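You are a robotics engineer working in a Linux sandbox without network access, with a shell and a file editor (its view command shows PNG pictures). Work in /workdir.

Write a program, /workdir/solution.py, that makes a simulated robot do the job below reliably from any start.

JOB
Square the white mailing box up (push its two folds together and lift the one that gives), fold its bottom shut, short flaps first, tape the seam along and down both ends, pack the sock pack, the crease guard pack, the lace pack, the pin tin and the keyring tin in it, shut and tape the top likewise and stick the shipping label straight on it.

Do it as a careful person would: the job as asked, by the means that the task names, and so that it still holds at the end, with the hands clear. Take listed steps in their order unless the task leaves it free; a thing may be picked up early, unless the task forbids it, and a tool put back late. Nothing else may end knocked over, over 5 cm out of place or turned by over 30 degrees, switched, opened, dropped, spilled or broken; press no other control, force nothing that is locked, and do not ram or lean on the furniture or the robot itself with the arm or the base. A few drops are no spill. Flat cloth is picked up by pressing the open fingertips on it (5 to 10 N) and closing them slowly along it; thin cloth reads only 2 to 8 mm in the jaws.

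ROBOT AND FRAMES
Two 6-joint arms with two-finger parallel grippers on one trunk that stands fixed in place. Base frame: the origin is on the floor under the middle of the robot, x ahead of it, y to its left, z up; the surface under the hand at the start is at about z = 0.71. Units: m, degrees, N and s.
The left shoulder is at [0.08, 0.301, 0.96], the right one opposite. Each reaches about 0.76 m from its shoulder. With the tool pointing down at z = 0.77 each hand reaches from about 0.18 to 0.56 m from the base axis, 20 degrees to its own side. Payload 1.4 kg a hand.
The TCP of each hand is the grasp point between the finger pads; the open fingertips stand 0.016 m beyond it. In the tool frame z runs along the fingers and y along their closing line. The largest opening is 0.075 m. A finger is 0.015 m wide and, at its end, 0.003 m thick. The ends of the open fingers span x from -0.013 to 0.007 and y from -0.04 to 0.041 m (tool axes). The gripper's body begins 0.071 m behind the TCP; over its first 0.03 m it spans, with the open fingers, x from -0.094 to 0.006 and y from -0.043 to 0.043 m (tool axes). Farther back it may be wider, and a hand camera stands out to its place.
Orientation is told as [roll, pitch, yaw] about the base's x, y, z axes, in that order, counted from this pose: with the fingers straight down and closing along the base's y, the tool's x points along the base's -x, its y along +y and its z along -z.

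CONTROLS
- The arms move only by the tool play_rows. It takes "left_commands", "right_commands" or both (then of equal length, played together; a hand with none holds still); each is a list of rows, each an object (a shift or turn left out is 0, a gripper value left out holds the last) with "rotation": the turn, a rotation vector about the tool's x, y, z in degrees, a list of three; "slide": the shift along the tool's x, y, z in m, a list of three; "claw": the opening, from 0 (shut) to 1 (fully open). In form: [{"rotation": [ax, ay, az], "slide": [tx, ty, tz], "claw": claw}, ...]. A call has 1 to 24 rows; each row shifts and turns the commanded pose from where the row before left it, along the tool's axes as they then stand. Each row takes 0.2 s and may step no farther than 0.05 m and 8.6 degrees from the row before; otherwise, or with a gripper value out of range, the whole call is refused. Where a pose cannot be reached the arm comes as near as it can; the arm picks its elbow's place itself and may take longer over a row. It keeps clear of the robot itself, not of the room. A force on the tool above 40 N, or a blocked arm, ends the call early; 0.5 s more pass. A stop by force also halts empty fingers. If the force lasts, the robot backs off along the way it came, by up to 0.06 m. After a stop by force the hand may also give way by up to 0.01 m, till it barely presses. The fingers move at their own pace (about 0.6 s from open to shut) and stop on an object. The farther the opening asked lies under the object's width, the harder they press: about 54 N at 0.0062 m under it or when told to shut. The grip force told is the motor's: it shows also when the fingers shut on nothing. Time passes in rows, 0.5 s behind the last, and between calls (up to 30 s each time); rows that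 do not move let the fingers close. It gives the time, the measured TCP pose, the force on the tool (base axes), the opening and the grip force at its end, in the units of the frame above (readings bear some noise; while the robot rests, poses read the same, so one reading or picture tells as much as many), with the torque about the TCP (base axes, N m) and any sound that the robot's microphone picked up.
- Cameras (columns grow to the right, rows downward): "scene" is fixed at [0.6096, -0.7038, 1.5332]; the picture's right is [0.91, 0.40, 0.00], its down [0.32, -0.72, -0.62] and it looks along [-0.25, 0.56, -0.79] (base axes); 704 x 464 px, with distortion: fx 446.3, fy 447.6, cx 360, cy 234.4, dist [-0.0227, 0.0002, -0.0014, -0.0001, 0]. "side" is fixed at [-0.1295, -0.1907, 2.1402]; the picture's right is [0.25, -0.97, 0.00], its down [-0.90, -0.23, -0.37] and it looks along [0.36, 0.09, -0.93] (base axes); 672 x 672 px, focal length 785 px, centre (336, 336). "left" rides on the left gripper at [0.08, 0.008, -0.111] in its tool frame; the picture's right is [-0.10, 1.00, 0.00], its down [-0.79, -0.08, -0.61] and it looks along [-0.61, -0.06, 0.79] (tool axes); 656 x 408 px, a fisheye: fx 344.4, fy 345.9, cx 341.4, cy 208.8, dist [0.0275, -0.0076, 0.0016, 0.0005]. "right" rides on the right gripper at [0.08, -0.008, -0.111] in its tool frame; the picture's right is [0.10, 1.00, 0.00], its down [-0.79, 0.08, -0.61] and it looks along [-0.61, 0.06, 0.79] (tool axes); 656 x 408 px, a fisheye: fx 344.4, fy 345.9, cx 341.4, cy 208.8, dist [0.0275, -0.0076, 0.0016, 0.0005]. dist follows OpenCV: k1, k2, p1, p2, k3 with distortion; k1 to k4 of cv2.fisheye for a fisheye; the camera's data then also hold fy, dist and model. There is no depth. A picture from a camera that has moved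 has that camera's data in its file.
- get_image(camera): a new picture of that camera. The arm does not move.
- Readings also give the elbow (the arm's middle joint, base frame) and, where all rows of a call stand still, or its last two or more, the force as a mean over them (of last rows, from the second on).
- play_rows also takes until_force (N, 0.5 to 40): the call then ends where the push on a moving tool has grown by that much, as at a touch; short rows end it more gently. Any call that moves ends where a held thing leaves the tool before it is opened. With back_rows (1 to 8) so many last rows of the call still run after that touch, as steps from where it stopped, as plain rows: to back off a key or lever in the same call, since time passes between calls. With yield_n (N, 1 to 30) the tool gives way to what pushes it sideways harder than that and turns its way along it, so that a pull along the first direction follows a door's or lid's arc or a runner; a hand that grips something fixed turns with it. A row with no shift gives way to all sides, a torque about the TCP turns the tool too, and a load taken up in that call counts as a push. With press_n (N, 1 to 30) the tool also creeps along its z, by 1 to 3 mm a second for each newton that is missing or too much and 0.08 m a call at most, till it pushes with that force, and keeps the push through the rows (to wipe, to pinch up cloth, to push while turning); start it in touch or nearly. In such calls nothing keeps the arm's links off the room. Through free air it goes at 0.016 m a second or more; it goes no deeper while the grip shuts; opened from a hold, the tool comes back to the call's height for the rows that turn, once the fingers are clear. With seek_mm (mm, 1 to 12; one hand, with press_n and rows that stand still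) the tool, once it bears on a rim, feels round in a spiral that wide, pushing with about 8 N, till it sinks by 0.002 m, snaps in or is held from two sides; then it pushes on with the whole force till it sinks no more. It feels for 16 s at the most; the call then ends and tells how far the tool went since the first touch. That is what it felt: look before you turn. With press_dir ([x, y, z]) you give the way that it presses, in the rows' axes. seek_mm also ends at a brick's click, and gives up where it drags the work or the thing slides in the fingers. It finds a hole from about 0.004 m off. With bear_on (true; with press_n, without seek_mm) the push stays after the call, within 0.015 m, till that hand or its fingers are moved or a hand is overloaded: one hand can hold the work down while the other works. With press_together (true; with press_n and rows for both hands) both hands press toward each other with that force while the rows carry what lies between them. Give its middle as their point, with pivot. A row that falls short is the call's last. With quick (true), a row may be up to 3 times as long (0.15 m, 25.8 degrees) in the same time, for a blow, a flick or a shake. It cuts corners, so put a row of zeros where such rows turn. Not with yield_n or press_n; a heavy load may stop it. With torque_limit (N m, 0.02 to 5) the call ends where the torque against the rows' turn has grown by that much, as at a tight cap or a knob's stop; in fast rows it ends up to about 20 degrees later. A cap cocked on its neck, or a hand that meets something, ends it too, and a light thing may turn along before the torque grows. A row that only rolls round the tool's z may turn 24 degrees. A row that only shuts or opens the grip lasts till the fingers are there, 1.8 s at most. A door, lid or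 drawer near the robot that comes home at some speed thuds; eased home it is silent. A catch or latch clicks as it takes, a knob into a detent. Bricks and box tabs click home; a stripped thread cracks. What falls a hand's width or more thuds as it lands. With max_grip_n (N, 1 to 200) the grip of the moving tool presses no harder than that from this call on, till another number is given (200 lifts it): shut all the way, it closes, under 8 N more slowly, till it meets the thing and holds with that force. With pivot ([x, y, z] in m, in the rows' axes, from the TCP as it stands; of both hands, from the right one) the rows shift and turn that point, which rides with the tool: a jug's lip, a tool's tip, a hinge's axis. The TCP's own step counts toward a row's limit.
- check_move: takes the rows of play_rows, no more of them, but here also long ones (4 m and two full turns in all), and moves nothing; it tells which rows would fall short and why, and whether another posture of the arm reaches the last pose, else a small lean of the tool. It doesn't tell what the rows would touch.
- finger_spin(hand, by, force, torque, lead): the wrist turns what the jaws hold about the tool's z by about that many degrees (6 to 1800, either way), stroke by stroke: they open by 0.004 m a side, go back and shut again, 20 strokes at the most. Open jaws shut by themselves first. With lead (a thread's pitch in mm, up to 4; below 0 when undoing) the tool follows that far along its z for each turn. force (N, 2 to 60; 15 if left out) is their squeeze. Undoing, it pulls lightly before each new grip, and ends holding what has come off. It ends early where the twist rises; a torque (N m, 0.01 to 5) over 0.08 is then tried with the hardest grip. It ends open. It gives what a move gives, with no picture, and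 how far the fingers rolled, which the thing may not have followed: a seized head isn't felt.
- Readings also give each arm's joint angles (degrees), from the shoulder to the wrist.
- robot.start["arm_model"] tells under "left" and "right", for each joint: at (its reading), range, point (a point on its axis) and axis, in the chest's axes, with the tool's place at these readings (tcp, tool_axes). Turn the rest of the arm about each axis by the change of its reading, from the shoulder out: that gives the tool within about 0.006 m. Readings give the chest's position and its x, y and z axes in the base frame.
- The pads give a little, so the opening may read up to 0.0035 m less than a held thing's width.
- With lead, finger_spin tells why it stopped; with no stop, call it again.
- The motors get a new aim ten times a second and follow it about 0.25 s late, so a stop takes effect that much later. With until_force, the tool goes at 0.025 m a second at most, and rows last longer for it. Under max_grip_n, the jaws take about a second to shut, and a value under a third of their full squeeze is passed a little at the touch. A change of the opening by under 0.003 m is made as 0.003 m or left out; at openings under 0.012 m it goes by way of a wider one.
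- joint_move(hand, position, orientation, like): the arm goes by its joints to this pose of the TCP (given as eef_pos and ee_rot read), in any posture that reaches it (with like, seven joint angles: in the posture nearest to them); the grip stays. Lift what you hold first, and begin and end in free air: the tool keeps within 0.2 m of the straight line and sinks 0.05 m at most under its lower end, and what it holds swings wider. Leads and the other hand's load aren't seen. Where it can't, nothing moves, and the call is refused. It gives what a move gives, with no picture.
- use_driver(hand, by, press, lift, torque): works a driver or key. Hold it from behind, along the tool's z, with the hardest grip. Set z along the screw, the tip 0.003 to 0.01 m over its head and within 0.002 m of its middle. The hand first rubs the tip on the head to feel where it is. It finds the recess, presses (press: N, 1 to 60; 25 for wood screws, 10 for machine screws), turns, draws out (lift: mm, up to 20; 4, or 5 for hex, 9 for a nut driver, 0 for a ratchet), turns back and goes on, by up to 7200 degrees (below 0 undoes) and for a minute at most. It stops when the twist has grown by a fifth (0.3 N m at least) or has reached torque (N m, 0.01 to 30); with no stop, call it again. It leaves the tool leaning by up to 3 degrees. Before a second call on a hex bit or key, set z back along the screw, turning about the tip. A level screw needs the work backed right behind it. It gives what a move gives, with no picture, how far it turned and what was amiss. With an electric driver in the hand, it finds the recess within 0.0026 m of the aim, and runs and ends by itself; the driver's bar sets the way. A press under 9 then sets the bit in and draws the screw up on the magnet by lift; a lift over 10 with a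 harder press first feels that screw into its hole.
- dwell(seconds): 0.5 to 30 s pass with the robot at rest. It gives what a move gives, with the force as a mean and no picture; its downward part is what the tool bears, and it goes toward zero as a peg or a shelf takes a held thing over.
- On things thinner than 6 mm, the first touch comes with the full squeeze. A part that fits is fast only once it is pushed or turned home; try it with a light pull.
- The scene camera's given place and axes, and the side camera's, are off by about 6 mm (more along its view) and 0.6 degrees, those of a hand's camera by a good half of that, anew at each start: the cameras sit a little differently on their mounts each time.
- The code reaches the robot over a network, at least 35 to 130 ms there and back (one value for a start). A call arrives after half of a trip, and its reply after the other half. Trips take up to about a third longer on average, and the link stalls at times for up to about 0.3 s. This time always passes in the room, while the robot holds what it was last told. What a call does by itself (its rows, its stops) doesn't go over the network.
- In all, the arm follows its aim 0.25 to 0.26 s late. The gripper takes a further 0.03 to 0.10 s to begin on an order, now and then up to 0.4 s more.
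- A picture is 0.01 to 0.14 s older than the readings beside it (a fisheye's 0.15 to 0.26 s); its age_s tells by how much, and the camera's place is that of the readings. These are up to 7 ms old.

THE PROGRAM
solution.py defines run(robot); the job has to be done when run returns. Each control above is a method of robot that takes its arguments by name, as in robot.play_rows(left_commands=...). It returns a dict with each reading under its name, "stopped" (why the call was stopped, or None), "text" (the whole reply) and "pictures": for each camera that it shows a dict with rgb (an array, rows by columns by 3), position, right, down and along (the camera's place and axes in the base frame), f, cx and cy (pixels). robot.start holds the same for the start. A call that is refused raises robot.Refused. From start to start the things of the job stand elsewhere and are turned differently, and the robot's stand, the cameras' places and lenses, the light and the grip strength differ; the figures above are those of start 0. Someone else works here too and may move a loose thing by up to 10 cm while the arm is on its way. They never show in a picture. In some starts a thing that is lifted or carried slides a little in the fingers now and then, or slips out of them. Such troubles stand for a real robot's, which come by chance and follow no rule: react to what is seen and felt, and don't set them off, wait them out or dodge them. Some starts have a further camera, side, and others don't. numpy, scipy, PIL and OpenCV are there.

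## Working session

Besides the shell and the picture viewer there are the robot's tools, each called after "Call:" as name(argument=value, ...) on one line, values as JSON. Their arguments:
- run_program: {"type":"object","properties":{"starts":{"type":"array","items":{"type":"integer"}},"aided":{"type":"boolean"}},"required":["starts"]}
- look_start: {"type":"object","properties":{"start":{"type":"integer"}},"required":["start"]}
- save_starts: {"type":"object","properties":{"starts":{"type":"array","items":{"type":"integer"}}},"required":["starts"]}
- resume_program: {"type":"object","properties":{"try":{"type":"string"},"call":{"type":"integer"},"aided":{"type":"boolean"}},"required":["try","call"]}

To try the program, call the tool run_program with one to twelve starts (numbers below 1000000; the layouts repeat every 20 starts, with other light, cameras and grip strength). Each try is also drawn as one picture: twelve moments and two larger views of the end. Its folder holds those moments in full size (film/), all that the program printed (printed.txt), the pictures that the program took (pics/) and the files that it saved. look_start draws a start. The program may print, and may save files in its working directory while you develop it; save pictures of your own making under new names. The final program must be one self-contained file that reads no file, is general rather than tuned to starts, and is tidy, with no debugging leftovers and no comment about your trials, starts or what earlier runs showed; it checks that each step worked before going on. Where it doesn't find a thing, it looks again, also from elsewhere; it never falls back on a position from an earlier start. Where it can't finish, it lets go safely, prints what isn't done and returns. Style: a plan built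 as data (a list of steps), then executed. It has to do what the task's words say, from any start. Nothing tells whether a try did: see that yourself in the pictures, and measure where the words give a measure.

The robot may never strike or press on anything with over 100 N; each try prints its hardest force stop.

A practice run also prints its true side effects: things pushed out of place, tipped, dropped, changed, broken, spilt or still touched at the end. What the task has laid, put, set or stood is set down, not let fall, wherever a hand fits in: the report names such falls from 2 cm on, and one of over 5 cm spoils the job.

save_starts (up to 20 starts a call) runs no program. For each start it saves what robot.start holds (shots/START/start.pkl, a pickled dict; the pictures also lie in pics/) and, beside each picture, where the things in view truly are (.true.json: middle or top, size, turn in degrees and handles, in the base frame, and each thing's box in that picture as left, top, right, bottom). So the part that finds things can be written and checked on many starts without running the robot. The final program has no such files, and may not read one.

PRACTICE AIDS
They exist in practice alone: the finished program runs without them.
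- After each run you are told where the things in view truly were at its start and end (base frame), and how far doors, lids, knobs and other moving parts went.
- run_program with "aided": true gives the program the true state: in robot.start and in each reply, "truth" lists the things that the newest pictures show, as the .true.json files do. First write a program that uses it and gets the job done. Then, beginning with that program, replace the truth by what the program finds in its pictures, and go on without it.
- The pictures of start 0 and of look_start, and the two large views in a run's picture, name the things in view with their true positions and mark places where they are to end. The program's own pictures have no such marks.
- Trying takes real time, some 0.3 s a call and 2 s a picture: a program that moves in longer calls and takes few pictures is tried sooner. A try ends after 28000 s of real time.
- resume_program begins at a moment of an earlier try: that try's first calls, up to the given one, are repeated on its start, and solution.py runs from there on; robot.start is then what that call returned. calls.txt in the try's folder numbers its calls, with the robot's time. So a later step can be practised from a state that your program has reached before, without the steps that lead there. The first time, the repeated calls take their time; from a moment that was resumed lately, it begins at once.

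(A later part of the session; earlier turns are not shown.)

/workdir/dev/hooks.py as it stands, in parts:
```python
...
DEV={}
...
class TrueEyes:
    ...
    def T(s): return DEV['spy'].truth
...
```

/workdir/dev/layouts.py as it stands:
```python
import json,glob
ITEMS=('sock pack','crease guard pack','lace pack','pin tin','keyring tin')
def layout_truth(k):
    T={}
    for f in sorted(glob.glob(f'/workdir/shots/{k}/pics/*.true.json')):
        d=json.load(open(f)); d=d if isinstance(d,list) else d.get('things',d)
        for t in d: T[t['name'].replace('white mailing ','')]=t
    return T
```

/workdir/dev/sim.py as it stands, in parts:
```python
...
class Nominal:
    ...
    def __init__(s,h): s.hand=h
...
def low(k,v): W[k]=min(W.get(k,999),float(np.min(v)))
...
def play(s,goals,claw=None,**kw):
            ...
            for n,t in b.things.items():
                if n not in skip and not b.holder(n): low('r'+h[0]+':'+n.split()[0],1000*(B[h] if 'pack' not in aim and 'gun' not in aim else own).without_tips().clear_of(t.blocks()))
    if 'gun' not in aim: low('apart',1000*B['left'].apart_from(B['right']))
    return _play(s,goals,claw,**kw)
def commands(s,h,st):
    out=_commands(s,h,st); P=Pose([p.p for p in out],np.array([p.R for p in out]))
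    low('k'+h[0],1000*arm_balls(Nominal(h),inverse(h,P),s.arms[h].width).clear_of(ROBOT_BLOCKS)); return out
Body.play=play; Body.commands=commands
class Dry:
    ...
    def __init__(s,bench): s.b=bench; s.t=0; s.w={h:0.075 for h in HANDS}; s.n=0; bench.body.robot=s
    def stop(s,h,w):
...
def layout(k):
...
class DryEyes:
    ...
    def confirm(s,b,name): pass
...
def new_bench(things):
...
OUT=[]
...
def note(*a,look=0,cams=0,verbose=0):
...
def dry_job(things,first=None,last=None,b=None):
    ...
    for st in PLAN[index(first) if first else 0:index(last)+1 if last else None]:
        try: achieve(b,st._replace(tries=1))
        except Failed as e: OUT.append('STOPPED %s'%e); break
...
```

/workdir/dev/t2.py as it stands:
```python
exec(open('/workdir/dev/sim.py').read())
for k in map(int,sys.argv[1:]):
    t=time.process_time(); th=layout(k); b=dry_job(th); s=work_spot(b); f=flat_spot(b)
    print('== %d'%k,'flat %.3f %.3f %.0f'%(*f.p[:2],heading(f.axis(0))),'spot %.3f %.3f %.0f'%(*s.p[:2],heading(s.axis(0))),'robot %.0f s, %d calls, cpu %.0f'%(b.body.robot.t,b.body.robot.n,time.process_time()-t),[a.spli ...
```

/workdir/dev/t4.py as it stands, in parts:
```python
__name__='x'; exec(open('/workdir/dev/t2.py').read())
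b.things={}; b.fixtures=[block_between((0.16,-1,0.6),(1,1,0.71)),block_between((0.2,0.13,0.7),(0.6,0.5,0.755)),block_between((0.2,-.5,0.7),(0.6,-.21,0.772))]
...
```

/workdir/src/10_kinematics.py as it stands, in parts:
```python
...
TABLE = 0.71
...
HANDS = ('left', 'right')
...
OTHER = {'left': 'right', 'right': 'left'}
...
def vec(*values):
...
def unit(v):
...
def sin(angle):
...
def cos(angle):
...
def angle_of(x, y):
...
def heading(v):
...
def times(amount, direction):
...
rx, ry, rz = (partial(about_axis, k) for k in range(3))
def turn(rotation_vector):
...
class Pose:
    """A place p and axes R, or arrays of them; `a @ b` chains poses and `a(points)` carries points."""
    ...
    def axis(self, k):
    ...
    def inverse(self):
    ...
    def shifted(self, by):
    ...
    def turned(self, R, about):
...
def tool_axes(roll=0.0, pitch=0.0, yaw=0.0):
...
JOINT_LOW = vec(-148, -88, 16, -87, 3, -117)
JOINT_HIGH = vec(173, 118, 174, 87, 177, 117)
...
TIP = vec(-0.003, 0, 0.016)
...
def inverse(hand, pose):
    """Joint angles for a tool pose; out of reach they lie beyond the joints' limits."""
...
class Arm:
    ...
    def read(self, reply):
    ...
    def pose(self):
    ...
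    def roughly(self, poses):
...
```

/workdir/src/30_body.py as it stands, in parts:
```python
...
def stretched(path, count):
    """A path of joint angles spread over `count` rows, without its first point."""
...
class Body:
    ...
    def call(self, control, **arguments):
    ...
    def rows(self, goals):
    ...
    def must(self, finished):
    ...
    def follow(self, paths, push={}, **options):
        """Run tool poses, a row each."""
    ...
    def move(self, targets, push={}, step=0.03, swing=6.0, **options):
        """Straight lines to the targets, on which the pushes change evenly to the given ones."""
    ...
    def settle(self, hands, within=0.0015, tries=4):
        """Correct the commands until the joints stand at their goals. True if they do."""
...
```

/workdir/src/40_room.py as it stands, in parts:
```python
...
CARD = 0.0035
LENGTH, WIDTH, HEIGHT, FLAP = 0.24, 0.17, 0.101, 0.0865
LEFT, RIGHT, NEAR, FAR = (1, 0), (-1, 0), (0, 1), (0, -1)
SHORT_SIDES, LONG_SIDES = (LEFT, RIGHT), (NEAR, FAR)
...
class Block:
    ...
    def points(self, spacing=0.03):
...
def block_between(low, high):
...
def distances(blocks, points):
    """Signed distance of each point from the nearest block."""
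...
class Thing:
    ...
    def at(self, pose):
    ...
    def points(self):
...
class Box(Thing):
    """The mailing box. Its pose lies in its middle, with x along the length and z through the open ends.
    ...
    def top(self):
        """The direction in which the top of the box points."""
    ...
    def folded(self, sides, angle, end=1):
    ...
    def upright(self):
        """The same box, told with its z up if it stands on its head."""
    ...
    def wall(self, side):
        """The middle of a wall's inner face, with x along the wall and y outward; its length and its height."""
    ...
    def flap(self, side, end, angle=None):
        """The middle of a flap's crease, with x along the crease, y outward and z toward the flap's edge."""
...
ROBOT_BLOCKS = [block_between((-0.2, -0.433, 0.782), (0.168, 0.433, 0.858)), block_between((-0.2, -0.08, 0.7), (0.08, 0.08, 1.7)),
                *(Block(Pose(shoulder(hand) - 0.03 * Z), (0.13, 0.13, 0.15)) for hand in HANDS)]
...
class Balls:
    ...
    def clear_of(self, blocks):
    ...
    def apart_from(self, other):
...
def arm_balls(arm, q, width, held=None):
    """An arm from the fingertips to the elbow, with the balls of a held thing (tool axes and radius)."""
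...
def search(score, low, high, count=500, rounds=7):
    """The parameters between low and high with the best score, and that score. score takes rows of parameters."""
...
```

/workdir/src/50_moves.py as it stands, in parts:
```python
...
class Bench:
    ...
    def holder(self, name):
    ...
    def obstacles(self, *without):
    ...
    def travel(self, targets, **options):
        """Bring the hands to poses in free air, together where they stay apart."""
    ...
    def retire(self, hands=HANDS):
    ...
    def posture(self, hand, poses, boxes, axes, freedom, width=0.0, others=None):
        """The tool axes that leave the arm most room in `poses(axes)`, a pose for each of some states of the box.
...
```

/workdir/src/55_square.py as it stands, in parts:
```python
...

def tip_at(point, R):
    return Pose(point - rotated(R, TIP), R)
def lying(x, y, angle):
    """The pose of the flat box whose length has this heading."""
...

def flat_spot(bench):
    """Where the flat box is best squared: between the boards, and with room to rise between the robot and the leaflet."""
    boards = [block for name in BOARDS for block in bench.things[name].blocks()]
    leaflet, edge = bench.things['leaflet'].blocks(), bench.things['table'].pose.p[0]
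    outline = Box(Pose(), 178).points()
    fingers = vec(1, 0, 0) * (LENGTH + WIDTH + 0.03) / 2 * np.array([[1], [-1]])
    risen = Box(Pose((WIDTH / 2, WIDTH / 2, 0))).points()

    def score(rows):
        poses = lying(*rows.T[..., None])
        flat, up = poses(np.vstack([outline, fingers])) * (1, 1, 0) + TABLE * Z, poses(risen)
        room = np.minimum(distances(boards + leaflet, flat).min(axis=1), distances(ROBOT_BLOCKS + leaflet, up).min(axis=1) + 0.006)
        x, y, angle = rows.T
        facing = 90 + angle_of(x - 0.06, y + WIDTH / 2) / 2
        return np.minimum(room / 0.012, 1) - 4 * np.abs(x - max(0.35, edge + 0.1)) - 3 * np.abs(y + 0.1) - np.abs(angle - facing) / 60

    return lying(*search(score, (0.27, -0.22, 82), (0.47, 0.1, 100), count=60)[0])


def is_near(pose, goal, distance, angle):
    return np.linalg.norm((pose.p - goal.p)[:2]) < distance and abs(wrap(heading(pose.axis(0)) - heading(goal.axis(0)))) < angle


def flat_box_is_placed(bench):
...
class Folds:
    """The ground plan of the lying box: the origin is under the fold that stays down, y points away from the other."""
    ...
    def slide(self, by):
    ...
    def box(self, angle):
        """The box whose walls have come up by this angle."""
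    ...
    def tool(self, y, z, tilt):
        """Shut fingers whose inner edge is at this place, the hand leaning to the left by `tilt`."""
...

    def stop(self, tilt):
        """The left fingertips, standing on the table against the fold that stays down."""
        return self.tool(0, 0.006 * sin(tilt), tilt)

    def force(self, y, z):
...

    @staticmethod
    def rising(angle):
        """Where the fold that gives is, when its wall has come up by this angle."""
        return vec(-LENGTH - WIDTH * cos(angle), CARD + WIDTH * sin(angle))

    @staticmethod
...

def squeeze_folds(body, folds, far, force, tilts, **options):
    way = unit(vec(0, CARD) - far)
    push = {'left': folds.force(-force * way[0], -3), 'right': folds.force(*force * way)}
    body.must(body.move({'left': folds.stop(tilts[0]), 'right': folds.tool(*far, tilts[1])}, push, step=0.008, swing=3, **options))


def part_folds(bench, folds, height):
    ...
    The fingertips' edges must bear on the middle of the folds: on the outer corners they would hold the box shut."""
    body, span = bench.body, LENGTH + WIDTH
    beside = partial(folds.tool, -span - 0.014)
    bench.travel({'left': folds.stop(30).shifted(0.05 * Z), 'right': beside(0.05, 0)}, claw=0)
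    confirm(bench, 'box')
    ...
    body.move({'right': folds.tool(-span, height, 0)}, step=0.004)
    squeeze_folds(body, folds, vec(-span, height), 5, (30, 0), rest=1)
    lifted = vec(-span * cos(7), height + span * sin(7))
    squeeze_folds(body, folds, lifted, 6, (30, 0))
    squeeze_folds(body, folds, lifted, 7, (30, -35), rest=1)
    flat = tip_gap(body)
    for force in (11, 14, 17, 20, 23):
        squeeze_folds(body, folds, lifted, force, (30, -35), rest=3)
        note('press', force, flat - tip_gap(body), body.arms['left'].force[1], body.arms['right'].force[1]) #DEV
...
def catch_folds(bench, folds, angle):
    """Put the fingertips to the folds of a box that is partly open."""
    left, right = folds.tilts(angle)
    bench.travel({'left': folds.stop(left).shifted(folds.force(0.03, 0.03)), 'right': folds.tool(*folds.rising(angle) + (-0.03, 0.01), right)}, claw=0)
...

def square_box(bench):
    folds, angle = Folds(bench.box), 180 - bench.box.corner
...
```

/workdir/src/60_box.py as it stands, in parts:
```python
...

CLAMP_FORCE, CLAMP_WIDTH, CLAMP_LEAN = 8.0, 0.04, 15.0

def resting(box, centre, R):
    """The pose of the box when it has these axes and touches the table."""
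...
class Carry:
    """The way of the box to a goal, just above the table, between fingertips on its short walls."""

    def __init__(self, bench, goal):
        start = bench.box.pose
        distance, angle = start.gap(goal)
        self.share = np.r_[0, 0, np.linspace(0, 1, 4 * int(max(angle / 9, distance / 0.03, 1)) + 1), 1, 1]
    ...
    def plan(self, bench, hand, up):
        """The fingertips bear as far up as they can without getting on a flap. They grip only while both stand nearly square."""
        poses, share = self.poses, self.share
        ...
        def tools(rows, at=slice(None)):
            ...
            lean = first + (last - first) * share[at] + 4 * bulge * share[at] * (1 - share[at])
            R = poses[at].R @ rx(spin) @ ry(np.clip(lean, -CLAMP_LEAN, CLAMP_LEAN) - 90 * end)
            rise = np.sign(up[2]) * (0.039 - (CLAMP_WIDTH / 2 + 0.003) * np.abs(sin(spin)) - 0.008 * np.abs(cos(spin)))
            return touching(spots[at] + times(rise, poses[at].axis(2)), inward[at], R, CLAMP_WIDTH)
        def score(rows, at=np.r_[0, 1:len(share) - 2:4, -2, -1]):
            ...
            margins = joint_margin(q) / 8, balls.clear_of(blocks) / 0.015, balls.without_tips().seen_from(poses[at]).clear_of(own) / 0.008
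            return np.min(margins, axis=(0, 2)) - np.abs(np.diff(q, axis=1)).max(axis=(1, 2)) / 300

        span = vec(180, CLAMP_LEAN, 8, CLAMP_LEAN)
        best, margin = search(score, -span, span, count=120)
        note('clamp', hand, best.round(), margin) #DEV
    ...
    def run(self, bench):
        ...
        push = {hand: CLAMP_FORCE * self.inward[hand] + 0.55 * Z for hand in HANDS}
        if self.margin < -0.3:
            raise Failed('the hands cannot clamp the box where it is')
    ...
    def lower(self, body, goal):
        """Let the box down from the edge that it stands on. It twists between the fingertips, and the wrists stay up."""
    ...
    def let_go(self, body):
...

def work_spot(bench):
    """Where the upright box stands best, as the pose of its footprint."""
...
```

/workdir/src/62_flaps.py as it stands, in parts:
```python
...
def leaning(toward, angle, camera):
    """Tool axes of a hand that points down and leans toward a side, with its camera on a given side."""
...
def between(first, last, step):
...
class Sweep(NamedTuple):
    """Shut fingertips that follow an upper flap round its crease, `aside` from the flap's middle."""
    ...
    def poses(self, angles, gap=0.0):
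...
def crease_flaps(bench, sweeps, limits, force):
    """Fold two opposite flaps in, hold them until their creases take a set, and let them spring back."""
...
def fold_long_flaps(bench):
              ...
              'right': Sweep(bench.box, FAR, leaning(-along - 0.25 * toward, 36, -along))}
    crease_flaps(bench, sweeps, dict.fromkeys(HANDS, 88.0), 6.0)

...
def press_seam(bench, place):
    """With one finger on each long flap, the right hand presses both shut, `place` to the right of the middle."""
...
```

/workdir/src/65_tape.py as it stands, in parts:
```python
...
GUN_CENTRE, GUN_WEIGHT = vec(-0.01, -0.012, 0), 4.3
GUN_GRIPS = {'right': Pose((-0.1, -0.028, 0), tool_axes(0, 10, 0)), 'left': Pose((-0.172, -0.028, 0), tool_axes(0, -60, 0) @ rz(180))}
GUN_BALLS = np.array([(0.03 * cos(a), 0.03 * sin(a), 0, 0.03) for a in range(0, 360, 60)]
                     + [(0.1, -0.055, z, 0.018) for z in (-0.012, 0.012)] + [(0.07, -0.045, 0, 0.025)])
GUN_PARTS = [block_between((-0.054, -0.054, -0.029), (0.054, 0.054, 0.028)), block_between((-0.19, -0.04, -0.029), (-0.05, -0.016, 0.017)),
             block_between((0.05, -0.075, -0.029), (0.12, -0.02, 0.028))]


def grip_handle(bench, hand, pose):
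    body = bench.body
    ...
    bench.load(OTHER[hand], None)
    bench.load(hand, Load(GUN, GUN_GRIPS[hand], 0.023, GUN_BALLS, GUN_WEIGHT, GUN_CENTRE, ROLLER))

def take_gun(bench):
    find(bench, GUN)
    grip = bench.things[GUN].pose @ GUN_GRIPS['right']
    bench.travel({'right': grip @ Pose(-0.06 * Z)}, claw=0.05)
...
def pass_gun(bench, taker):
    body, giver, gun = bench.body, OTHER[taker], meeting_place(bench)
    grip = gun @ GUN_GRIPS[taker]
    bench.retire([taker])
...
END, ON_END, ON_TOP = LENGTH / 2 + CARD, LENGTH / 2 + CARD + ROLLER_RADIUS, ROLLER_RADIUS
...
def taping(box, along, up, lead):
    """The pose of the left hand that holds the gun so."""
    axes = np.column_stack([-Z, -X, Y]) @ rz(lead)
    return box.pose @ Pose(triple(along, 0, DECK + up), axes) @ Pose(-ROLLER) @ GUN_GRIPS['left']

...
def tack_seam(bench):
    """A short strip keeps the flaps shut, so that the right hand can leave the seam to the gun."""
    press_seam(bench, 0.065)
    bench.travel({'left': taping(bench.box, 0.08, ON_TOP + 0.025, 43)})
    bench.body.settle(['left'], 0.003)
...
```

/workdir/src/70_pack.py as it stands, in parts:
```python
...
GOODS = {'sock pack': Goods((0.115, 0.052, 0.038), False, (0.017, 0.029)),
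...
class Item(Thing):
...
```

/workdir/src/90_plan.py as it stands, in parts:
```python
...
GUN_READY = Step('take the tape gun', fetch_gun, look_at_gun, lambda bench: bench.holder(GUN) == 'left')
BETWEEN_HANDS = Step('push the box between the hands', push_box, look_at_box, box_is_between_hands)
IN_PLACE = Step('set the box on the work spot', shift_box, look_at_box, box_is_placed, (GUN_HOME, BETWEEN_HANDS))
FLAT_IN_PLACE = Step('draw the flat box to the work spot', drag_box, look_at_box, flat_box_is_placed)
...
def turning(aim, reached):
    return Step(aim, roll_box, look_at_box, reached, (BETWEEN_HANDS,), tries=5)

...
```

```bash
cd /workdir; python3 - <<'E'
import re
p='src/60_box.py'; s=open(p).read()
s=s.replace("CLAMP_FORCE, CLAMP_WIDTH, CLAMP_LEAN = 8.0, 0.04, 15.0","CLAMP_FORCE, CLAMP_WIDTH, FIRM_LEAN = 8.0, 0.04, 15.0")
s=s.replace("def __init__(self, bench, goal):\n        start = bench.box.pose\n","def __init__(self, bench, goal, most_lean, most_rise):\n        start, self.most_lean, self.most_rise = bench.box.pose, most_lean, most_rise\n")
s=s.replace('''The fingertips bear as far up as they can without getting on a flap. They grip only while both stand nearly square.''','''The fingertips bear high up on the wall. They bear the box's weight only while they stand nearly square to it.''')
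s=s.replace("np.clip(lean, -CLAMP_LEAN, CLAMP_LEAN)","np.clip(lean, -self.most_lean, self.most_lean)")
s=s.replace("(0.039 - (CLAMP_WIDTH","(self.most_rise - (CLAMP_WIDTH")
s=s.replace("""            return np.min(margins, axis=(0, 2)) - np.abs(np.diff(q, axis=1)).max(axis=(1, 2)) / 300

        span = vec(180, CLAMP_LEAN, 8, CLAMP_LEAN)
        best, margin = search(score, -span, span, count=120)""","""            slant = np.maximum(np.abs(rows[:, 1:]).max(axis=1) - FIRM_LEAN, 0)
            return np.minimum(np.min(margins, axis=(0, 2)), 1) - np.abs(np.diff(q, axis=1)).max(axis=(1, 2)) / 300 - slant / 60

        span = vec(180, self.most_lean, 8, self.most_lean)
        best, margin = search(score, -span, span, count=250)""")
s=s.replace("if self.margin < -0.3:","if self.margin < -0.6:")
i=s.index('def work_spot')
s=s[:i]+'''def work_spot(bench, box):
    """Where the box stands best when it is this way up, as the pose of its footprint.

    Bottom up it stands high, and the tape gun reaches its right end only if it is to the right."""
    edge, leaflet = bench.things['table'].pose.p[0], bench.things['leaflet'].pose.p[0]
    middle = np.mean([bench.things[name].pose.p[1] for name in BOARDS])
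    x = min(max(0.365, edge + 0.105), leaflet - (0.15 if box.top[0] > 0.7 else 0.105))
    y = np.clip(middle + 0.01, -0.06, -0.035) if box.top[2] < -0.7 else np.clip(middle + 0.07, -0.02, 0.02)
    return Pose((x, y, TABLE), rz(90 + heading(vec(x - 0.06, y)) / 2))


def box_is_placed(bench):
    return is_near(bench.box.pose, work_spot(bench, bench.box), 0.022, 7)


def shift_box(bench):
    spot, start = work_spot(bench, bench.box), bench.box.pose
    goal = resting(bench.box, spot.p, spot.R @ rz(-heading(start.axis(0))) @ start.R)
    carry = Carry(bench, goal, 50, 0.025)
    carry.run(bench)
    carry.let_go(bench.body)
    bench.box = bench.box.at(goal)


def roll_box(bench):
    """Tip the box over by a quarter turn, away from the robot; or first shift it, if the hands have no room for that."""
    start = bench.box.pose
    rolled = rx(90) @ rz(-heading(start.axis(0))) @ start.R
    spot = work_spot(bench, bench.box.at(Pose(R=rz(90) @ rolled)))
    goal = resting(bench.box, spot.p, spot.R @ rolled)
    depth = WIDTH / 2 + CARD if abs(rolled[2, 2]) > 0.7 else HEIGHT / 2 + FLAP
    tilted = goal.turned(turn(-(8 if goal.p[2] > start.p[2] else 20) * spot.axis(0)), spot(depth * Y))
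    carry = Carry(bench, tilted, FIRM_LEAN, 0.039)
    if carry.margin < 0.1 and not box_is_placed(bench):
        return shift_box(bench)
    carry.run(bench)
    carry.lower(bench.body, goal)
    carry.let_go(bench.body)
    bench.box = bench.box.at(goal).upright()
'''
open(p,'w').write(s)
p='src/90_plan.py'; s=open(p).read()
s=s.replace("BETWEEN_HANDS = Step('push the box between the hands', push_box, look_at_box, box_is_between_hands)\n","")
s=s.replace("(GUN_HOME, BETWEEN_HANDS))","(GUN_HOME,))").replace("reached, (BETWEEN_HANDS,), tries=5)","reached, tries=6)")
open(p,'w').write(s)
p='src/65_tape.py'; s=open(p).read()
s=s.replace("""GUN_PARTS = [block_between((-0.054, -0.054, -0.029), (0.054, 0.054, 0.028)), block_between((-0.19, -0.04, -0.029), (-0.05, -0.016, 0.017)),
             block_between((0.05, -0.075, -0.029), (0.12, -0.02, 0.028))]""","""GUN_PARTS = [*(Block(Pose(R=rz(angle)), (0.102, 0.042, 0.056)) for angle in (0, 45, 90, 135)),
             block_between((-0.19, -0.04, -0.029), (-0.04, -0.016, 0.017)), block_between((0.04, -0.075, -0.029), (0.12, -0.02, 0.028))]""")
open(p,'w').write(s)
p='dev/t2.py'; s=open(p).read(); s=s.replace("s=work_spot(b);","s=work_spot(b,b.box);"); open(p,'w').write(s)
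p='dev/sim.py'; s=open(p).read()
s=s.replace("achieve(b,st._replace(tries=1))","achieve(b,st._replace(tries=2 if st.act is roll_box else 1))")
s=s.replace("    if 'gun' not in aim: low('apart',1000*B['left'].apart_from(B['right']))","""    if 'gun' not in aim:
        ap=1000*B['left'].apart_from(B['right']); low('apart',ap)
        if ap.min()<-5: OUT.append('   apart %.0f in '%ap.min()+'>'.join(f.name for f in traceback.extract_stack()[-6:-1]))""")
open(p,'w').write(s)
E
grep -n "work_spot" src/*.py; cat dev/env.py; time python3 dev/t2.py 0 & python3 dev/t2.py 18 > /tmp/o2; wait; cat /tmp/o2
```

```text
src/60_box.py:82:def work_spot(bench, box):
src/60_box.py:94:    return is_near(bench.box.pose, work_spot(bench, bench.box), 0.022, 7)
src/60_box.py:98:    spot, start = work_spot(bench, bench.box), bench.box.pose
src/60_box.py:110:    spot = work_spot(bench, bench.box.at(Pose(R=rz(90) @ rolled)))
import glob,os
os.environ['OPENBLAS_NUM_THREADS']='1'
for _f in sorted(glob.glob('/workdir/src/*.py'))+['/workdir/dev/hooks.py']: exec(compile(open(_f).read(),_f,'exec'))
sys.path.insert(0,'/workdir/tools')
from mont import mont
== 0 flat 0.349 -0.063 91 spot 0.365 0.012 91 robot 1050 s, 495 calls, cpu 125 ['draw']
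square the box up: rl:pin -6 rr:tape 3
fold the long bottom flaps: jr 0
   apart -45 in dry_job>achieve>tack_seam>press_seam>travel
   apart -45 in achieve>tack_seam>press_seam>settle>stay
   apart -51 in achieve>tack_seam>press_seam>move>follow
   apart -47 in achieve>tack_seam>press_seam>move>follow
   apart -32 in achieve>tack_seam>press_seam>move>follow
   apart -6 in <module>>dry_job>achieve>tack_seam>travel
tack the bottom flaps down: apart -51
tip the box on its side: jr 3
turn the box top up: rr:tape -2
   apart -10 in achieve>pack>set_item_down>move>follow
   apart -10 in achieve>pack>set_item_down>move>follow
pack the sock pack: apart -10
   pack the crease guard pack| packing crease guard pack [180.    1.1   0.1   0.6   0.3  15.6  -0.1  -3.1  26.3] -0.365
   apart -12 in <module>>dry_job>achieve>pack>travel
   apart -12 in dry_job>achieve>pack>settle>stay
   apart -8 in achieve>pack>set_item_down>move>follow
   apart -12 in achieve>pack>set_item_down>move>follow
pack the lace pack: apart -12
   apart -11 in <module>>dry_job>achieve>pack>travel
   apart -11 in dry_job>achieve>pack>settle>stay
   apart -20 in achieve>pack>set_item_down>move>follow
   apart -5 in achieve>pack>set_item_down>move>follow
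   apart -20 in achieve>pack>set_item_down>move>follow
pack the pin tin: apart -20
   pack the keyring tin| packing keyring tin [ 3.6 -8.9  0.   0.4  0.1 17.2 -0.1  1.   2.7] 0.06845
tape the top seam: apart 4 kr -14
stick the label on: rr:keyring -15 rr:pin -4
fold the long bottom flaps: the right hand cannot reach where it has to go
== 18 flat 0.350 0.041 99 spot 0.365 -0.035 87 robot 152 s, 71 calls, cpu 17 ['draw']
square the box up: rl:keyring -4
STOPPED could not fold the long bottom flaps
real	2m13.458s
user	1m46.580s
sys	0m18.743s
```

```bash
cd /workdir; cat src/70_pack.py src/75_label.py src/53_find.py
```

```text
# ---------------------------------------------------------------- packing

class Goods(NamedTuple):
    """A thing to pack: its size, and its place on the floor of the box or on the thing under it."""
    size: tuple
    round: bool
    place: tuple
    under: str = None


# Two rows, as long as the hand fits in only lengthwise, and far enough left for the right flap to bend into the box.
GOODS = {'sock pack': Goods((0.115, 0.052, 0.038), False, (0.017, 0.029)),
         'crease guard pack': Goods((0.1, 0.05, 0.034), False, (0.019, -0.039)),
         'lace pack': Goods((0.085, 0.042, 0.026), False, (0.002, 0.007), 'sock pack'),
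         'pin tin': Goods((0.05, 0.05, 0.026), True, (-0.026, 0), 'crease guard pack'),
         'keyring tin': Goods((0.054, 0.054, 0.022), True, (0.03, 0), 'crease guard pack')}
FLOOR = CARD - HEIGHT / 2
PACK_FORCE = 14


class Item(Thing):
    """One of the goods as it lies: z is up and x along its longer side."""

    def __init__(self, pose, size, round):
        self.size, self.round = np.array(size), round
        super().__init__(pose, [Block(Pose(R=rz(angle)), self.size * (0.95, 0.52, 1)) for angle in (0, 60, 120)] if round else [Block(Pose(), size)])

    def balls(self):
        radius = self.size[1:].max() / 2
        return np.column_stack([times(np.linspace(-1, 1, 3) * (self.size[0] / 2 - radius), X), np.full(3, radius)])


def plan_packing(bench, name, spot):
    """How the left hand takes a thing, in the thing's axes, and its poses from above the box down to a spot in it."""
    item, box, arm = bench.things[name], bench.box, bench.body.arms['left']
    length, width, height = item.size
    blocks = bench.obstacles(name)
    goods = [block for other in GOODS if other != name for block in bench.things[other].blocks()]
    rises = vec(0.215 - spot[2] + FLOOR, 0.12, 0.05, 0)

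    def plan(rows):
        spin, pitch, along, flip, skew, lean, shift, aside, reach = rows.T[..., None]
        spin = spin if item.round else 180 * (np.abs(spin) > 90)
        depth = np.minimum(0.024, height - 0.003 - 0.01 * np.abs(sin(pitch)))
        grasp = Pose(R=rz(spin)) @ tip_at(triple(along * (length - width), 0, height / 2 - depth), tool_axes(0, pitch))
        rest = spot + triple(shift, aside, height / 2 * cos(lean) + width / 2 * np.abs(sin(lean)) + rises)
        laid = box.pose @ Pose(rest, rx(-lean) @ rz(skew + 180 * (flip > 0) - spin)) @ grasp
        outward = cross(unit((box.pose.p - shoulder('left')) * (1, 1, 0)), Z)
        tilts = turn(times(reach * vec(1, 0.3, 0, 0), outward).reshape(-1, 3)).reshape(laid.R.shape[:1] + (4, 3, 3))
        return grasp, Pose(laid.p, tilts @ laid.R)

    def score(rows):
        grasp, laid = plan(rows)
        taking = arm.roughly((item.pose @ grasp).shifted(times(vec(0.07, 0), Z)))
        laying = arm.roughly(laid)
        hand, inside = bench.balls('left', taking, 0.075), bench.balls('left', laying, width + 0.01)
        margins = [joint_margin(taking) / 10, hand.without_tips().clear_of(blocks) / 0.012, hand.clear_of(goods) / 0.008,
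                   joint_margin(laying) / 10, inside.without_tips().clear_of(blocks) / 0.006, inside.clear_of(goods) / 0.004 + 0.5]
        cost = np.abs(rows) @ vec(0, 0.012, 0.5, 0, 0.03, 0.02, 25, 50, 0.003)
        return np.minimum(np.concatenate(margins, axis=1).min(axis=1), 1.2) - cost

    high = vec(180, 25, 0.3, 1, 5, 22, 0.006, 0.004, 30)
    best, margin = search(score, -high * (1, 1, 1, 1, 1, 1, 1, 1, 0), high, count=300)
    note('packing', name, (best * (1, 1, 1, 1, 1, 1, 1000, 1000, 1)).round(1), margin) #DEV
    if margin < -1:
        raise Failed(f'no way to take the {name} and lay it in the box')
    grasp, laid = plan(best[None])
    return grasp[0, 0], laid[0]


def spot_for(bench, name):
    """Where the middle of a thing's underside is to be, in the axes of the box."""
    goods = GOODS[name]
    if goods.under is None:
        return vec(*goods.place, FLOOR)
    under = bench.things[goods.under]
    return bench.box.pose.inverse()(under.pose.p) + (*goods.place, under.size[2] / 2)


def take_item(bench, name, grasp):
    body, item = bench.body, bench.things[name]
    taken = item.pose @ grasp
    bench.travel({'left': taken.shifted(0.06 * Z)}, claw=0.075)
    confirm(bench, name)
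    body.move({'left': taken.shifted(0.03 * Z)})
    body.settle(['left'])
    body.move({'left': taken}, step=0.01)
    body.grip(['left'], 0, PACK_FORCE)
    bench.load('left', Load(name, grasp, item.size[1], item.balls(), contact=grasp(TIP)))
    bench.keep_hold('left')
    body.must(body.move({'left': taken.shifted(0.07 * Z)}, step=0.015))
    bench.keep_hold('left')


def set_item_down(bench, path, lying):
    """Lower the thing in the left hand along poses, let go of it, and rise the same way."""
    body, load = bench.body, bench.loads['left']
    for pose in path[1:-1]:
        body.must(body.move({'left': pose}, step=0.018))
    body.settle(['left'])
    body.move({'left': path[-1]}, step=0.008, rest=1)
    note('laid', body.arms['left'].width, body.arms['left'].miss * 1000) #DEV
    body.grip(['left'], load.width + 0.01)
    bench.load('left', None)
    bench.things[load.name] = bench.things[load.name].at(lying)
    for pose in path[-2::-1]:
        body.move({'left': pose}, step=0.02)


def put_item_back(bench):
    load = bench.loads['left']
    lying = bench.things[load.name].pose
    path = [(lying @ load.grip).shifted(rise * Z) for rise in (0.07, 0.02, 0)]
    bench.travel({'left': path[0]})
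    set_item_down(bench, path, lying)


def pack(name, bench):
    spot, box = spot_for(bench, name), bench.box
    grasp, laid = plan_packing(bench, name, spot)
    take_item(bench, name, grasp)
    bench.travel({'left': laid[0]})
    bench.body.settle(['left'], 0.003)
    confirm(bench, 'box')
    bench.keep_hold('left')
    lying = laid[3] @ grasp.inverse()
    set_item_down(bench, list(laid), Pose((*lying.p[:2], box.pose(spot)[2] + bench.things[name].size[2] / 2), rz(heading(lying.axis(0)))))


def is_packed(name, bench):
    return not bench.holder(name) and np.all(np.abs(bench.box.pose.inverse()(bench.things[name].pose.p)) < vec(LENGTH, WIDTH, HEIGHT) / 2)


# ---------------------------------------------------------------- the label

# The feeder's axes are those of the label on it: x points away from the end that hangs over.
LABEL_LENGTH, LABEL_WIDTH, LABEL_BITE, LABEL_DROOP, LABEL_SLOPE = 0.114, 0.076, 0.013, 6.0, 32.0
FEEDER_PARTS = [block_between((-0.033, -0.06, -0.075), (0.085, 0.06, 0))]
LABEL_PLACE = Pose((0, -0.045, DECK))
LABEL_BALLS = np.array([(x, y, z, 0.02) for x, z in ((0.0, 0), (0.045, -0.01)) for y in (-0.022, 0.022)])


def label_axes(slope):
    return axes_from(vec(cos(slope), 0, -sin(slope)), Y)


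def take_label(bench):
    """Pinch the end that hangs over the feeder and peel the label off."""
    find(bench, FEEDER)
    body, label, arm, blocks = bench.body, bench.things[FEEDER].pose, bench.body.arms['right'], bench.obstacles(FEEDER)
    pinch = (LABEL_BITE - LABEL_LENGTH / 2) * X

    def room(slope):
        q = arm.roughly(label @ tip_at(pinch, label_axes(slope)) @ Pose([0 * Z, -0.035 * Z]))
        return min(joint_margin(q).min() / 8, bench.balls('right', q, 0.04).clear_of(blocks).min() / 0.012, 1) - slope / 200

    grip = label @ tip_at(pinch, label_axes(max(range(40, 66, 5), key=room)))
    bench.travel({'right': grip @ Pose(-0.035 * Z)}, claw=0.036)
    confirm(bench, FEEDER)
    body.settle(['right'])
    body.move({'right': grip}, step=0.008)
    body.settle(['right'])
    body.grip(['right'], 0)
    body.move({'right': grip.shifted(0.11 * Z)}, step=0.008, rest=2)
    bench.load('right', Load('label', tip_at(pinch, label_axes(0)), 0.001, LABEL_BALLS, contact=pinch))


def label_hanging(place, angle):
    """The hand that holds the label at this angle to the box, with the free end in its place."""
    free = LABEL_LENGTH - LABEL_BITE - 0.001
    return place @ tip_at(triple(LABEL_LENGTH / 2 - free * cos(angle), 0, free * sin(angle)), label_axes(LABEL_SLOPE))


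def dab(body, spots, width):
    """Press on one spot after another. Wiping would drag the box along."""
    heights, forces = np.tile([0.007, 0.007, 0, 0, 0, 0], len(spots)), np.tile([0, 0, 3, 7, 7, 3], len(spots))
    poses = [spots[k // 6].shifted(height * Z) for k, height in enumerate(heights)]
    body.move({'left': poses[0].shifted(0.005 * Z)}, claw=width, rest=1)
    body.follow({'left': poses}, {'left': times(-forces, Z)})


def stick_label(bench):
    """Set the free end down first, lower the rest, hold it with the left hand while the right one leaves, and press it on."""
    body, place = bench.body, bench.box.pose @ LABEL_PLACE
    along, start = place.axis(0), LABEL_SLOPE + LABEL_DROOP
    spots = [tip_at(place(x * X), leaning(along, 5, along)) for x in np.linspace(0.045, -0.047, 7)]
    first = label_hanging(place, start)
    bench.travel({'right': first.shifted(0.05 * Z), 'left': spots[0].shifted(0.06 * Z + 0.04 * along)}, claw={'left': 0.05, 'right': 0})
    confirm(bench, 'box')
    body.move({'right': first.shifted(0.012 * Z)}, step=0.01)
    body.settle(['right'])
    body.move({'right': first}, step=0.003, rest=1)
    body.follow({'right': label_hanging(place, np.linspace(start, 7, 12))}, rest=2)
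    body.move({'left': spots[0].shifted(0.012 * Z)}, step=0.02)
    body.move({'left': spots[0]}, step=0.006)
    body.move({'left': spots[0]}, {'left': -7 * Z}, rest=1)
    body.grip(['right'], 0.012)
    bench.load('right', None)
    body.move({'right': body.goal('right').shifted(-0.04 * along + 0.005 * Z)}, step=0.005, rest=1)
    body.move({'right': body.goal('right').shifted(-0.08 * along + 0.06 * Z)})
    body.withdraw({'left': 0.012 * Z})
    for width, way in (0.056, spots), (0.02, spots[::-1]):
        dab(body, way, width)
        body.withdraw({'left': 0.012 * Z})
    body.withdraw({'left': 0.04 * Z})


# ---------------------------------------------------------------- finding things (stand-in)

def survey_table(bench): return DEV['eyes'].survey_table(bench)
def find(bench, name): return DEV['eyes'].find(bench, name)
def confirm(bench, name): return DEV['eyes'].confirm(bench, name)
def look_at_label(bench): return DEV['eyes'].look_at_label(bench)
```

```bash
cd /workdir; python3 - <<'E'
p='src/70_pack.py'; s=open(p).read()
s=s.replace("    grasp, laid = plan_packing(bench, name, spot)\n    take_item","    grasp, laid = plan_packing(bench, name, spot)\n    bench.retire(['right'])\n    take_item")
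open(p,'w').write(s)
p='src/65_tape.py'; s=open(p).read()
s=s.replace("    press_seam(bench, 0.065)\n","    bench.travel({'left': taping(bench.box, 0.16, 0.12, 43)})\n    press_seam(bench, 0.065)\n")
open(p,'w').write(s)
p='src/62_flaps.py'; s=open(p).read()
s=s.replace("""    crease_flaps(bench, sweeps, dict.fromkeys(HANDS, 88.0), 6.0)""","""    angles = vec(0, 30, 60, 88)
    boxes = [bench.box.folded(LONG_SIDES, angle) for angle in angles]
    for hand, sweep in sweeps.items():
        other = OTHER[hand]
        others = bench.balls(other, bench.body.arms[other].roughly(sweeps[other].poses(angles)), 0)
        axes = bench.posture(hand, lambda axes: sweep._replace(axes=axes).poses(angles), boxes, sweep.axes, (8, 10, 30), others=others)
        sweeps[hand] = sweep._replace(axes=axes)
    crease_flaps(bench, sweeps, dict.fromkeys(HANDS, 88.0), 6.0)""")
open(p,'w').write(s)
p='dev/sim.py'; s=open(p).read()
s=s.replace("if n not in skip and not b.holder(n):","if n not in skip and not b.holder(n) and not (n in GOODS and 'stick' in aim):")
s=s.replace("low('k'+h[0],1000*arm_balls(Nominal(h),inverse(h,P),s.arms[h].width).clear_of(ROBOT_BLOCKS)); return out","B=arm_balls(Nominal(h),inverse(h,P),s.arms[h].width); d=distances(ROBOT_BLOCKS,B.centres)-B.radii; i=np.unravel_index(d.argmin(),d.shape); low('k%s%d@%.2f'%(h[0],i[1],round(B.centres[i][2]*20)/20),1000*d.min()); return out")
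open(p,'w').write(s)
E
time python3 dev/t2.py 12 7 & python3 dev/t2.py 18 5 > /tmp/o2; wait; cat /tmp/o2
```

```text
tack the bottom flaps down: the left hand cannot reach where it has to go
== 12 flat 0.312 -0.091 90 spot 0.345 -0.035 86 robot 237 s, 105 calls, cpu 27 ['draw']
square the box up: rr:tape -26
turn the box bottom up: jr 4
take the tape gun: kr28@0.85 -11
STOPPED could not tack the bottom flaps down
fold the long bottom flaps: the right hand cannot reach where it has to go
== 7 flat 0.410 -0.139 86 spot 0.415 -0.060 85 robot 151 s, 70 calls, cpu 19 ['draw']
square the box up: rl:sock -19
STOPPED could not fold the long bottom flaps
tack the bottom flaps down: the left hand cannot reach where it has to go
== 18 flat 0.350 0.041 99 spot 0.365 -0.035 87 robot 236 s, 105 calls, cpu 29 ['draw']
square the box up: rl:keyring -4
STOPPED could not tack the bottom flaps down
tack the bottom flaps down: the left hand cannot reach where it has to go
== 5 flat 0.338 -0.132 86 spot 0.365 -0.060 84 robot 242 s, 107 calls, cpu 24 ['draw']
square the box up: rl:pin -8
STOPPED could not tack the bottom flaps down
real	0m50.156s
user	0m41.117s
sys	0m5.005s
```

```bash
cd /workdir; python3 - <<'E'
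p='src/65_tape.py'; s=open(p).read()
s=s.replace("taping(bench.box, 0.16, 0.12, 43)","taping(bench.box, ON_END + 0.04, 0.01, 45)")
s=s.replace("""GUN_GRIPS = {'right': Pose((-0.1, -0.028, 0), tool_axes(0, 10, 0)), 'left': Pose((-0.172, -0.028, 0), tool_axes(0, -60, 0) @ rz(180))}
""","""TAPING_GRIP = Pose((-0.172, -0.028, 0), tool_axes(0, -60, 0) @ rz(180))
""")
s=s.replace("""def grip_handle(bench, hand, pose):""","""def gun_grip(bench, hand):
    \"\"\"Where the gun lies near the robot, the right hand leans farther, so that its camera clears the trunk.\"\"\"
    cramped = np.interp(bench.homes[GUN].p[0], (0.335, 0.375), (1, 0))
    return TAPING_GRIP if hand == 'left' else Pose((-0.1, -0.028, 0.008 * cramped), tool_axes(0, 10 + 7 * cramped, 0))


def grip_handle(bench, hand, pose):""")
s=s.replace("GUN_GRIPS['left']","TAPING_GRIP").replace("GUN_GRIPS['right']","gun_grip(bench, 'right')").replace("GUN_GRIPS[hand]","gun_grip(bench, hand)").replace("GUN_GRIPS[taker]","gun_grip(bench, taker)")
open(p,'w').write(s)
p='src/55_square.py'; s=open(p).read()
i,j=s.index('def flat_spot'),s.index('def is_near')
s=s[:i]+'''def flat_spot(bench):
    """Where the flat box is best squared: between the boards, with room for the hands, and with room to rise."""
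    boards = [Block(block.pose, 2 * block.half + Z) for name in BOARDS for block in bench.things[name].blocks()]
    leaflet, edge, things = bench.things['leaflet'].blocks(), bench.things['table'].pose.p[0], bench.obstacles('box', 'table', *BOARDS)
    flat = Box(lying(0, 0, 90), 178)
    folds, inside = Folds(flat), flat.pose.inverse()
    outline = inside(np.vstack([flat.points(), folds.frame(times(vec(0.015, -LENGTH - WIDTH - 0.015), Y))]) * (1, 1, 0) + TABLE * Z)
    risen = inside(folds.box(90).points())
    tools = {'left': inside @ folds.stop(SQUARED), 'right': inside @ folds.tool(-LENGTH - WIDTH - 0.014, 0, 0)}

    def score(rows):
        poses = lying(*rows.T[..., None])
        rooms = [distances(boards + leaflet, poses(outline)), distances(ROBOT_BLOCKS + leaflet, poses(risen)) + 0.006]
        rooms += [bench.balls(hand, bench.body.arms[hand].roughly(poses @ tool), 0).clear_of(things) + 0.004 for hand, tool in tools.items()]
        x, y, angle = rows.T
        facing = 90 + angle_of(x - 0.06, y + WIDTH / 2) / 2
        room = sum(np.minimum(part.min(axis=1) / 0.012, 1) for part in rooms)
        return room - 4 * np.abs(x - max(0.35, edge + 0.1)) - 3 * np.abs(y + 0.1) - np.abs(angle - facing) / 60

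    return lying(*search(score, (0.27, -0.22, 82), (0.47, 0.1, 100), count=80)[0])


'''+s[j:]
s=s.replace("def tip_at(point, R):","SQUARED = 102.0\n\n\ndef tip_at(point, R):")
s=s.replace('''    def stop(self, tilt):
        """The left fingertips, standing on the table against the fold that stays down."""
        return self.tool(0, 0.006 * sin(tilt), tilt)
''','''    def stop(self, angle):
        """The left fingertips against the fold that stays down. The hand leans away from the wall as that comes up."""
        return self.tool(0, np.interp(angle, (65, 95), (0.003, 0.012)), np.interp(angle, (45, SQUARED), (30, 46)))

    def lifter(self, angle, by=(0, 0)):
        """The right fingertips on the fold that gives."""
        return self.tool(*self.rising(angle) + by, np.interp(angle, (20, 90), (-35, -22)))
''')
s=s.replace('''
    @staticmethod
    def tilts(angle):
        return np.interp(angle, (40, 100), (30, 52)), np.interp(angle, (20, 90), (-35, -22))
''','')
s=s.replace('''def squeeze_folds(body, folds, far, force, tilts, **options):
    way = unit(vec(0, CARD) - far)
    push = {'left': folds.force(-force * way[0], -3), 'right': folds.force(*force * way)}
    body.must(body.move({'left': folds.stop(tilts[0]), 'right': folds.tool(*far, tilts[1])}, push, step=0.008, swing=3, **options))
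''','''def squeeze_folds(body, folds, left, right, force, **options):
    way = unit(folds.frame(CARD * Z) - right(TIP))
    push = {'left': -force * way * (1, 1, 0) - 3 * Z, 'right': force * way}
    body.must(body.move({'left': left, 'right': right}, push, step=0.008, swing=3, **options))
''')
s=s.replace("folds.stop(30)","stop").replace("    body, span = bench.body, LENGTH + WIDTH\n","    body, span, stop = bench.body, LENGTH + WIDTH, folds.stop(0)\n")
s=s.replace("""    squeeze_folds(body, folds, vec(-span, height), 5, (30, 0), rest=1)
    lifted = vec(-span * cos(7), height + span * sin(7))
    squeeze_folds(body, folds, lifted, 6, (30, 0))
    squeeze_folds(body, folds, lifted, 7, (30, -35), rest=1)
""","""    squeeze_folds(body, folds, stop, folds.tool(-span, height, 0), 5, rest=1)
    lifted = partial(folds.tool, -span * cos(7), height + span * sin(7))
    squeeze_folds(body, folds, stop, lifted(0), 6)
    squeeze_folds(body, folds, stop, lifted(-35), 7, rest=1)
""")
s=s.replace("squeeze_folds(body, folds, lifted, force, (30, -35), rest=3)","squeeze_folds(body, folds, stop, lifted(-35), force, rest=3)")
i,j=s.index("    left, right = folds.tilts(angle)"),s.index("def square_box")
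s=s[:i]+'''    stop = folds.stop(angle)
    bench.travel({'left': stop.shifted(folds.force(0.025, 0.035)), 'right': folds.lifter(angle, (-0.03, 0.01))}, claw=0)
    confirm(bench, 'box')
    bench.body.move({'left': stop.shifted(folds.force(0.01, 0.004))}, step=0.012)
    bench.body.settle(HANDS)
    squeeze_folds(bench.body, folds, stop, folds.lifter(angle), 0)


def raise_walls(body, folds, start):
    """Carry the fold that gives along its arc to past square, where the right hand alone can hold it."""
    for angle in np.linspace(start, SQUARED, int((SQUARED - start) / 13) + 2)[1:]:
        squeeze_folds(body, folds, folds.stop(angle), folds.lifter(angle), np.interp(angle, (20, 40, 60, 100), (10, 7, 5, 4)))
    body.move({'right': folds.lifter(SQUARED)}, {'right': folds.force(2.5, -12)}, rest=1)
    body.move({'left': folds.tool(0.05, 0.07, 46)})
    body.move({'left': folds.tool(0.17, 0.1, 38)})


def bend_over(body, folds, seconds):
    """With the right fingertips on the risen fold, hold the walls far past square, so that the creases take a set."""
    arm, angles = body.arms['right'], between(SQUARED, 135, 3)
    body.follow({'right': map(folds.lifter, angles)}, {'right': stretched([arm.push, folds.force(1.5, -10)], len(angles))}, rest=1)
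    note('bent', (folds.frame.inverse()(arm.pose(TIP))), arm.force) #DEV
    body.call('dwell', seconds=seconds)
    folds.slide(np.clip(folds.frame.inverse()(arm.pose(TIP))[1] - folds.rising(135)[0] + 0.003, -0.03, 0.06))
    body.follow({'right': [folds.lifter(angle, (0, 0.002)) for angle in between(135, 91, 4)]})
    body.move({'right': folds.lifter(90, (-0.03, 0.03))})


'''+s[j:]
open(p,'w').write(s)
E
cat > dev/t12.py <<'E'
exec(open('/workdir/dev/sim.py').read())
for k in map(int,sys.argv[1:]):
    t=time.process_time(); th=layout(k); b=new_bench(th); b.things.update(th); f=flat_spot(b); t=time.process_time()-t; b=dry_job(th,last='square the')
    print('== %d'%k,'flat %.3f %.3f %.0f'%(*f.p[:2],heading(f.axis(0))),'%.1f'%t,' | '.join(OUT),flush=True)
E
python3 dev/t12.py 0 1 2 3 4 5 6 7 8 9 & python3 dev/t12.py 10 11 12 13 14 15 17 18 > /tmp/o2; wait; cat /tmp/o2
```

```text
== 0 flat 0.332 -0.051 95 0.3 
== 1 flat 0.345 -0.100 89 0.3 
== 2 flat 0.334 -0.002 96 0.3 
== 3 flat 0.410 -0.113 87 0.3 
== 4 flat 0.337 -0.005 97 0.2 
== 5 flat 0.328 -0.154 83 0.3 
== 6 flat 0.360 -0.057 93 0.2 
== 7 flat 0.385 -0.138 96 0.2 
== 8 flat 0.344 -0.042 94 0.2 
== 9 flat 0.360 -0.024 96 0.3 
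== 10 flat 0.350 -0.151 83 0.3 
== 11 flat 0.408 -0.084 90 0.3 
== 12 flat 0.306 0.026 90 0.3 
== 13 flat 0.328 -0.147 84 0.2 
== 14 flat 0.343 -0.108 88 0.3 
== 15 flat 0.409 -0.105 89 0.3 square the box up: rl:crease -7
== 17 flat 0.410 -0.008 96 0.3 
== 18 flat 0.350 0.043 100 0.3 
```

```bash
cd /workdir; cat > dev/t13.py <<'E'
exec(open('/workdir/dev/sim.py').read())
def at_spot(x,y): return Pose((x,y,TABLE),rz(90+heading(vec(x-.06,y))/2))
b=new_bench(layout(7)); b.things.update(layout(7))
for x in (.345,.365,.39,.415):
  for y in (-.06,-.035):
    box=Box(Pose()); box=box.at(resting(box,(x,y,0),at_spot(x,y).R)); along,toward=box.pose.axis(0),box.pose.axis(1); o='%.3f %.3f'%(x,y)
    for h,sw in (('left',Sweep(box,NEAR,leaning(along+.6*toward,36,along))),('right',Sweep(box,FAR,leaning(-along-.25*toward,36,-along)))):
        q=b.body.arms[h].roughly(sw.poses(vec(-10,0,30,60,88))); m=np.minimum(q-JOINT_LOW,JOINT_HIGH-q); o+=' %s %s j%s'%(h,m.min(1).round(),m.argmin(1)+1)
    print(o)
E
python3 dev/t13.py
```

```text
0.345 -0.060 left [54. 54. 55. 59. 65.] j[4 4 4 4 3] right [12. 14. 21. 29. 38.] j[4 4 4 4 4]
0.345 -0.035 left [54. 54. 55. 60. 60.] j[4 4 4 4 3] right [10. 12. 20. 29. 37.] j[4 4 4 4 4]
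0.365 -0.060 left [54. 54. 54. 58. 64.] j[4 4 4 4 4] right [ 6.  9. 17. 26. 35.] j[4 4 4 4 4]
0.365 -0.035 left [54. 54. 55. 59. 63.] j[4 4 4 4 3] right [ 2.  6. 16. 26. 34.] j[4 4 4 4 4]
0.390 -0.060 left [54. 53. 54. 57. 63.] j[4 4 4 4 4] right [-13.  -1.  12.  22.  31.] j[4 4 4 4 4]
0.390 -0.035 left [54. 54. 54. 58. 64.] j[4 4 4 4 4] right [-26. -16.  10.  21.  30.] j[3 4 4 4 4]
0.415 -0.060 left [54. 53. 53. 56. 61.] j[4 4 4 4 4] right [-36. -30.   4.  17.  27.] j[3 3 4 4 4]
0.415 -0.035 left [54. 53. 53. 57. 63.] j[4 4 4 4 4] right [-43. -38.  -1.  16.  25.] j[3 3 4 4 4]
```

```bash
cd /workdir; python3 - <<'E'
p='src/62_flaps.py'; s=open(p).read()
s=s.replace("angles = vec(0, 30, 60, 88)\n    boxes = [bench.box.folded(LONG_SIDES, angle) for angle in angles]","angles = vec(-20, 10, 50, 88)\n    boxes = [bench.box.folded(LONG_SIDES, max(angle, 0)) for angle in angles]")
s=s.replace("sweep.axes, (8, 10, 30), others=others)","sweep.axes, (25, 12, 30), others=others)")
open(p,'w').write(s)
E
time python3 dev/t2.py 12 7 & python3 dev/t2.py 18 5 > /tmp/o2; wait; cat /tmp/o2
```

```text
tip the box on its side: the right hand cannot reach where it has to go
tip the box on its side: the right hand cannot reach where it has to go
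== 12 flat 0.306 0.026 90 spot 0.345 -0.035 86 robot 497 s, 228 calls, cpu 78 ['draw']
   turn the box bottom up| clamp right [-130.   15.   -0.   15.] -0.6381
tack the bottom flaps down: jl 0
STOPPED could not tip the box on its side
tape the bottom seam: the left hand cannot reach where it has to go
stick the label on: the left hand cannot reach where it has to go
== 7 flat 0.412 -0.139 86 spot 0.415 -0.020 88 robot 972 s, 458 calls, cpu 122 ['draw']
   apart -36 in achieve>back_off>withdraw>move>follow
   apart -15 in look_at_box>find>find>look_over>travel
tape the bottom seam: apart -36
   pack the sock pack| packing sock pack [-168.3   -2.1    0.3    0.8   -0.    -5.8    2.1   -1.1   30. ] -0.1109
   pack the crease guard pack| packing crease guard pack [174.2  -0.2   0.2   0.9  -0.   14.9   1.3  -2.2  16.9] -0.2456
   pack the keyring tin| packing keyring tin [138.1  -8.9   0.    0.4   0.   17.2  -0.    0.2  10.3] 0.09105
== 18 flat 0.350 0.043 100 spot 0.365 0.020 92 robot 1050 s, 497 calls, cpu 120 ['draw']
tack the bottom flaps down: jl 2
tape the bottom seam: jr 4
tip the box on its side: jr -0
turn the box top up: rr:tape -10
   pack the crease guard pack| packing crease guard pack [-163.4   -0.2    0.2    0.6    1.4   16.7    0.6   -4.    18.8] -0.5526
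pack the crease guard pack: rl:sock 5
   pack the keyring tin| packing keyring tin [22.6 -8.5  0.   0.3  0.8 17.3 -0.3  1.4  4.9] -0.03313
tape the top seam: apart 4 kr13@0.85 -7 kr19@0.85 -14
== 5 flat 0.335 -0.132 85 spot 0.365 -0.020 88 robot 1075 s, 507 calls, cpu 122 ['draw']
tape the bottom seam: jr 3
   pack the crease guard pack| packing crease guard pack [161.8   0.3   0.1   0.9   0.3  16.1   0.4  -3.8  21.1] -0.4207
   pack the pin tin| packing pin tin [180.   -0.3  -0.1   0.6  -2.   17.4  -0.2   0.4  17.6] 0.0337
   pack the keyring tin| packing keyring tin [155.4  -5.1   0.2   0.5  -3.   17.9   5.7  -0.2  -0. ] -0.3863
tape the top seam: apart 5 kr13@0.85 -16 kr19@0.85 -7
stick the label on: jl 2
real	4m8.368s
user	2m53.754s
sys	0m27.037s
```

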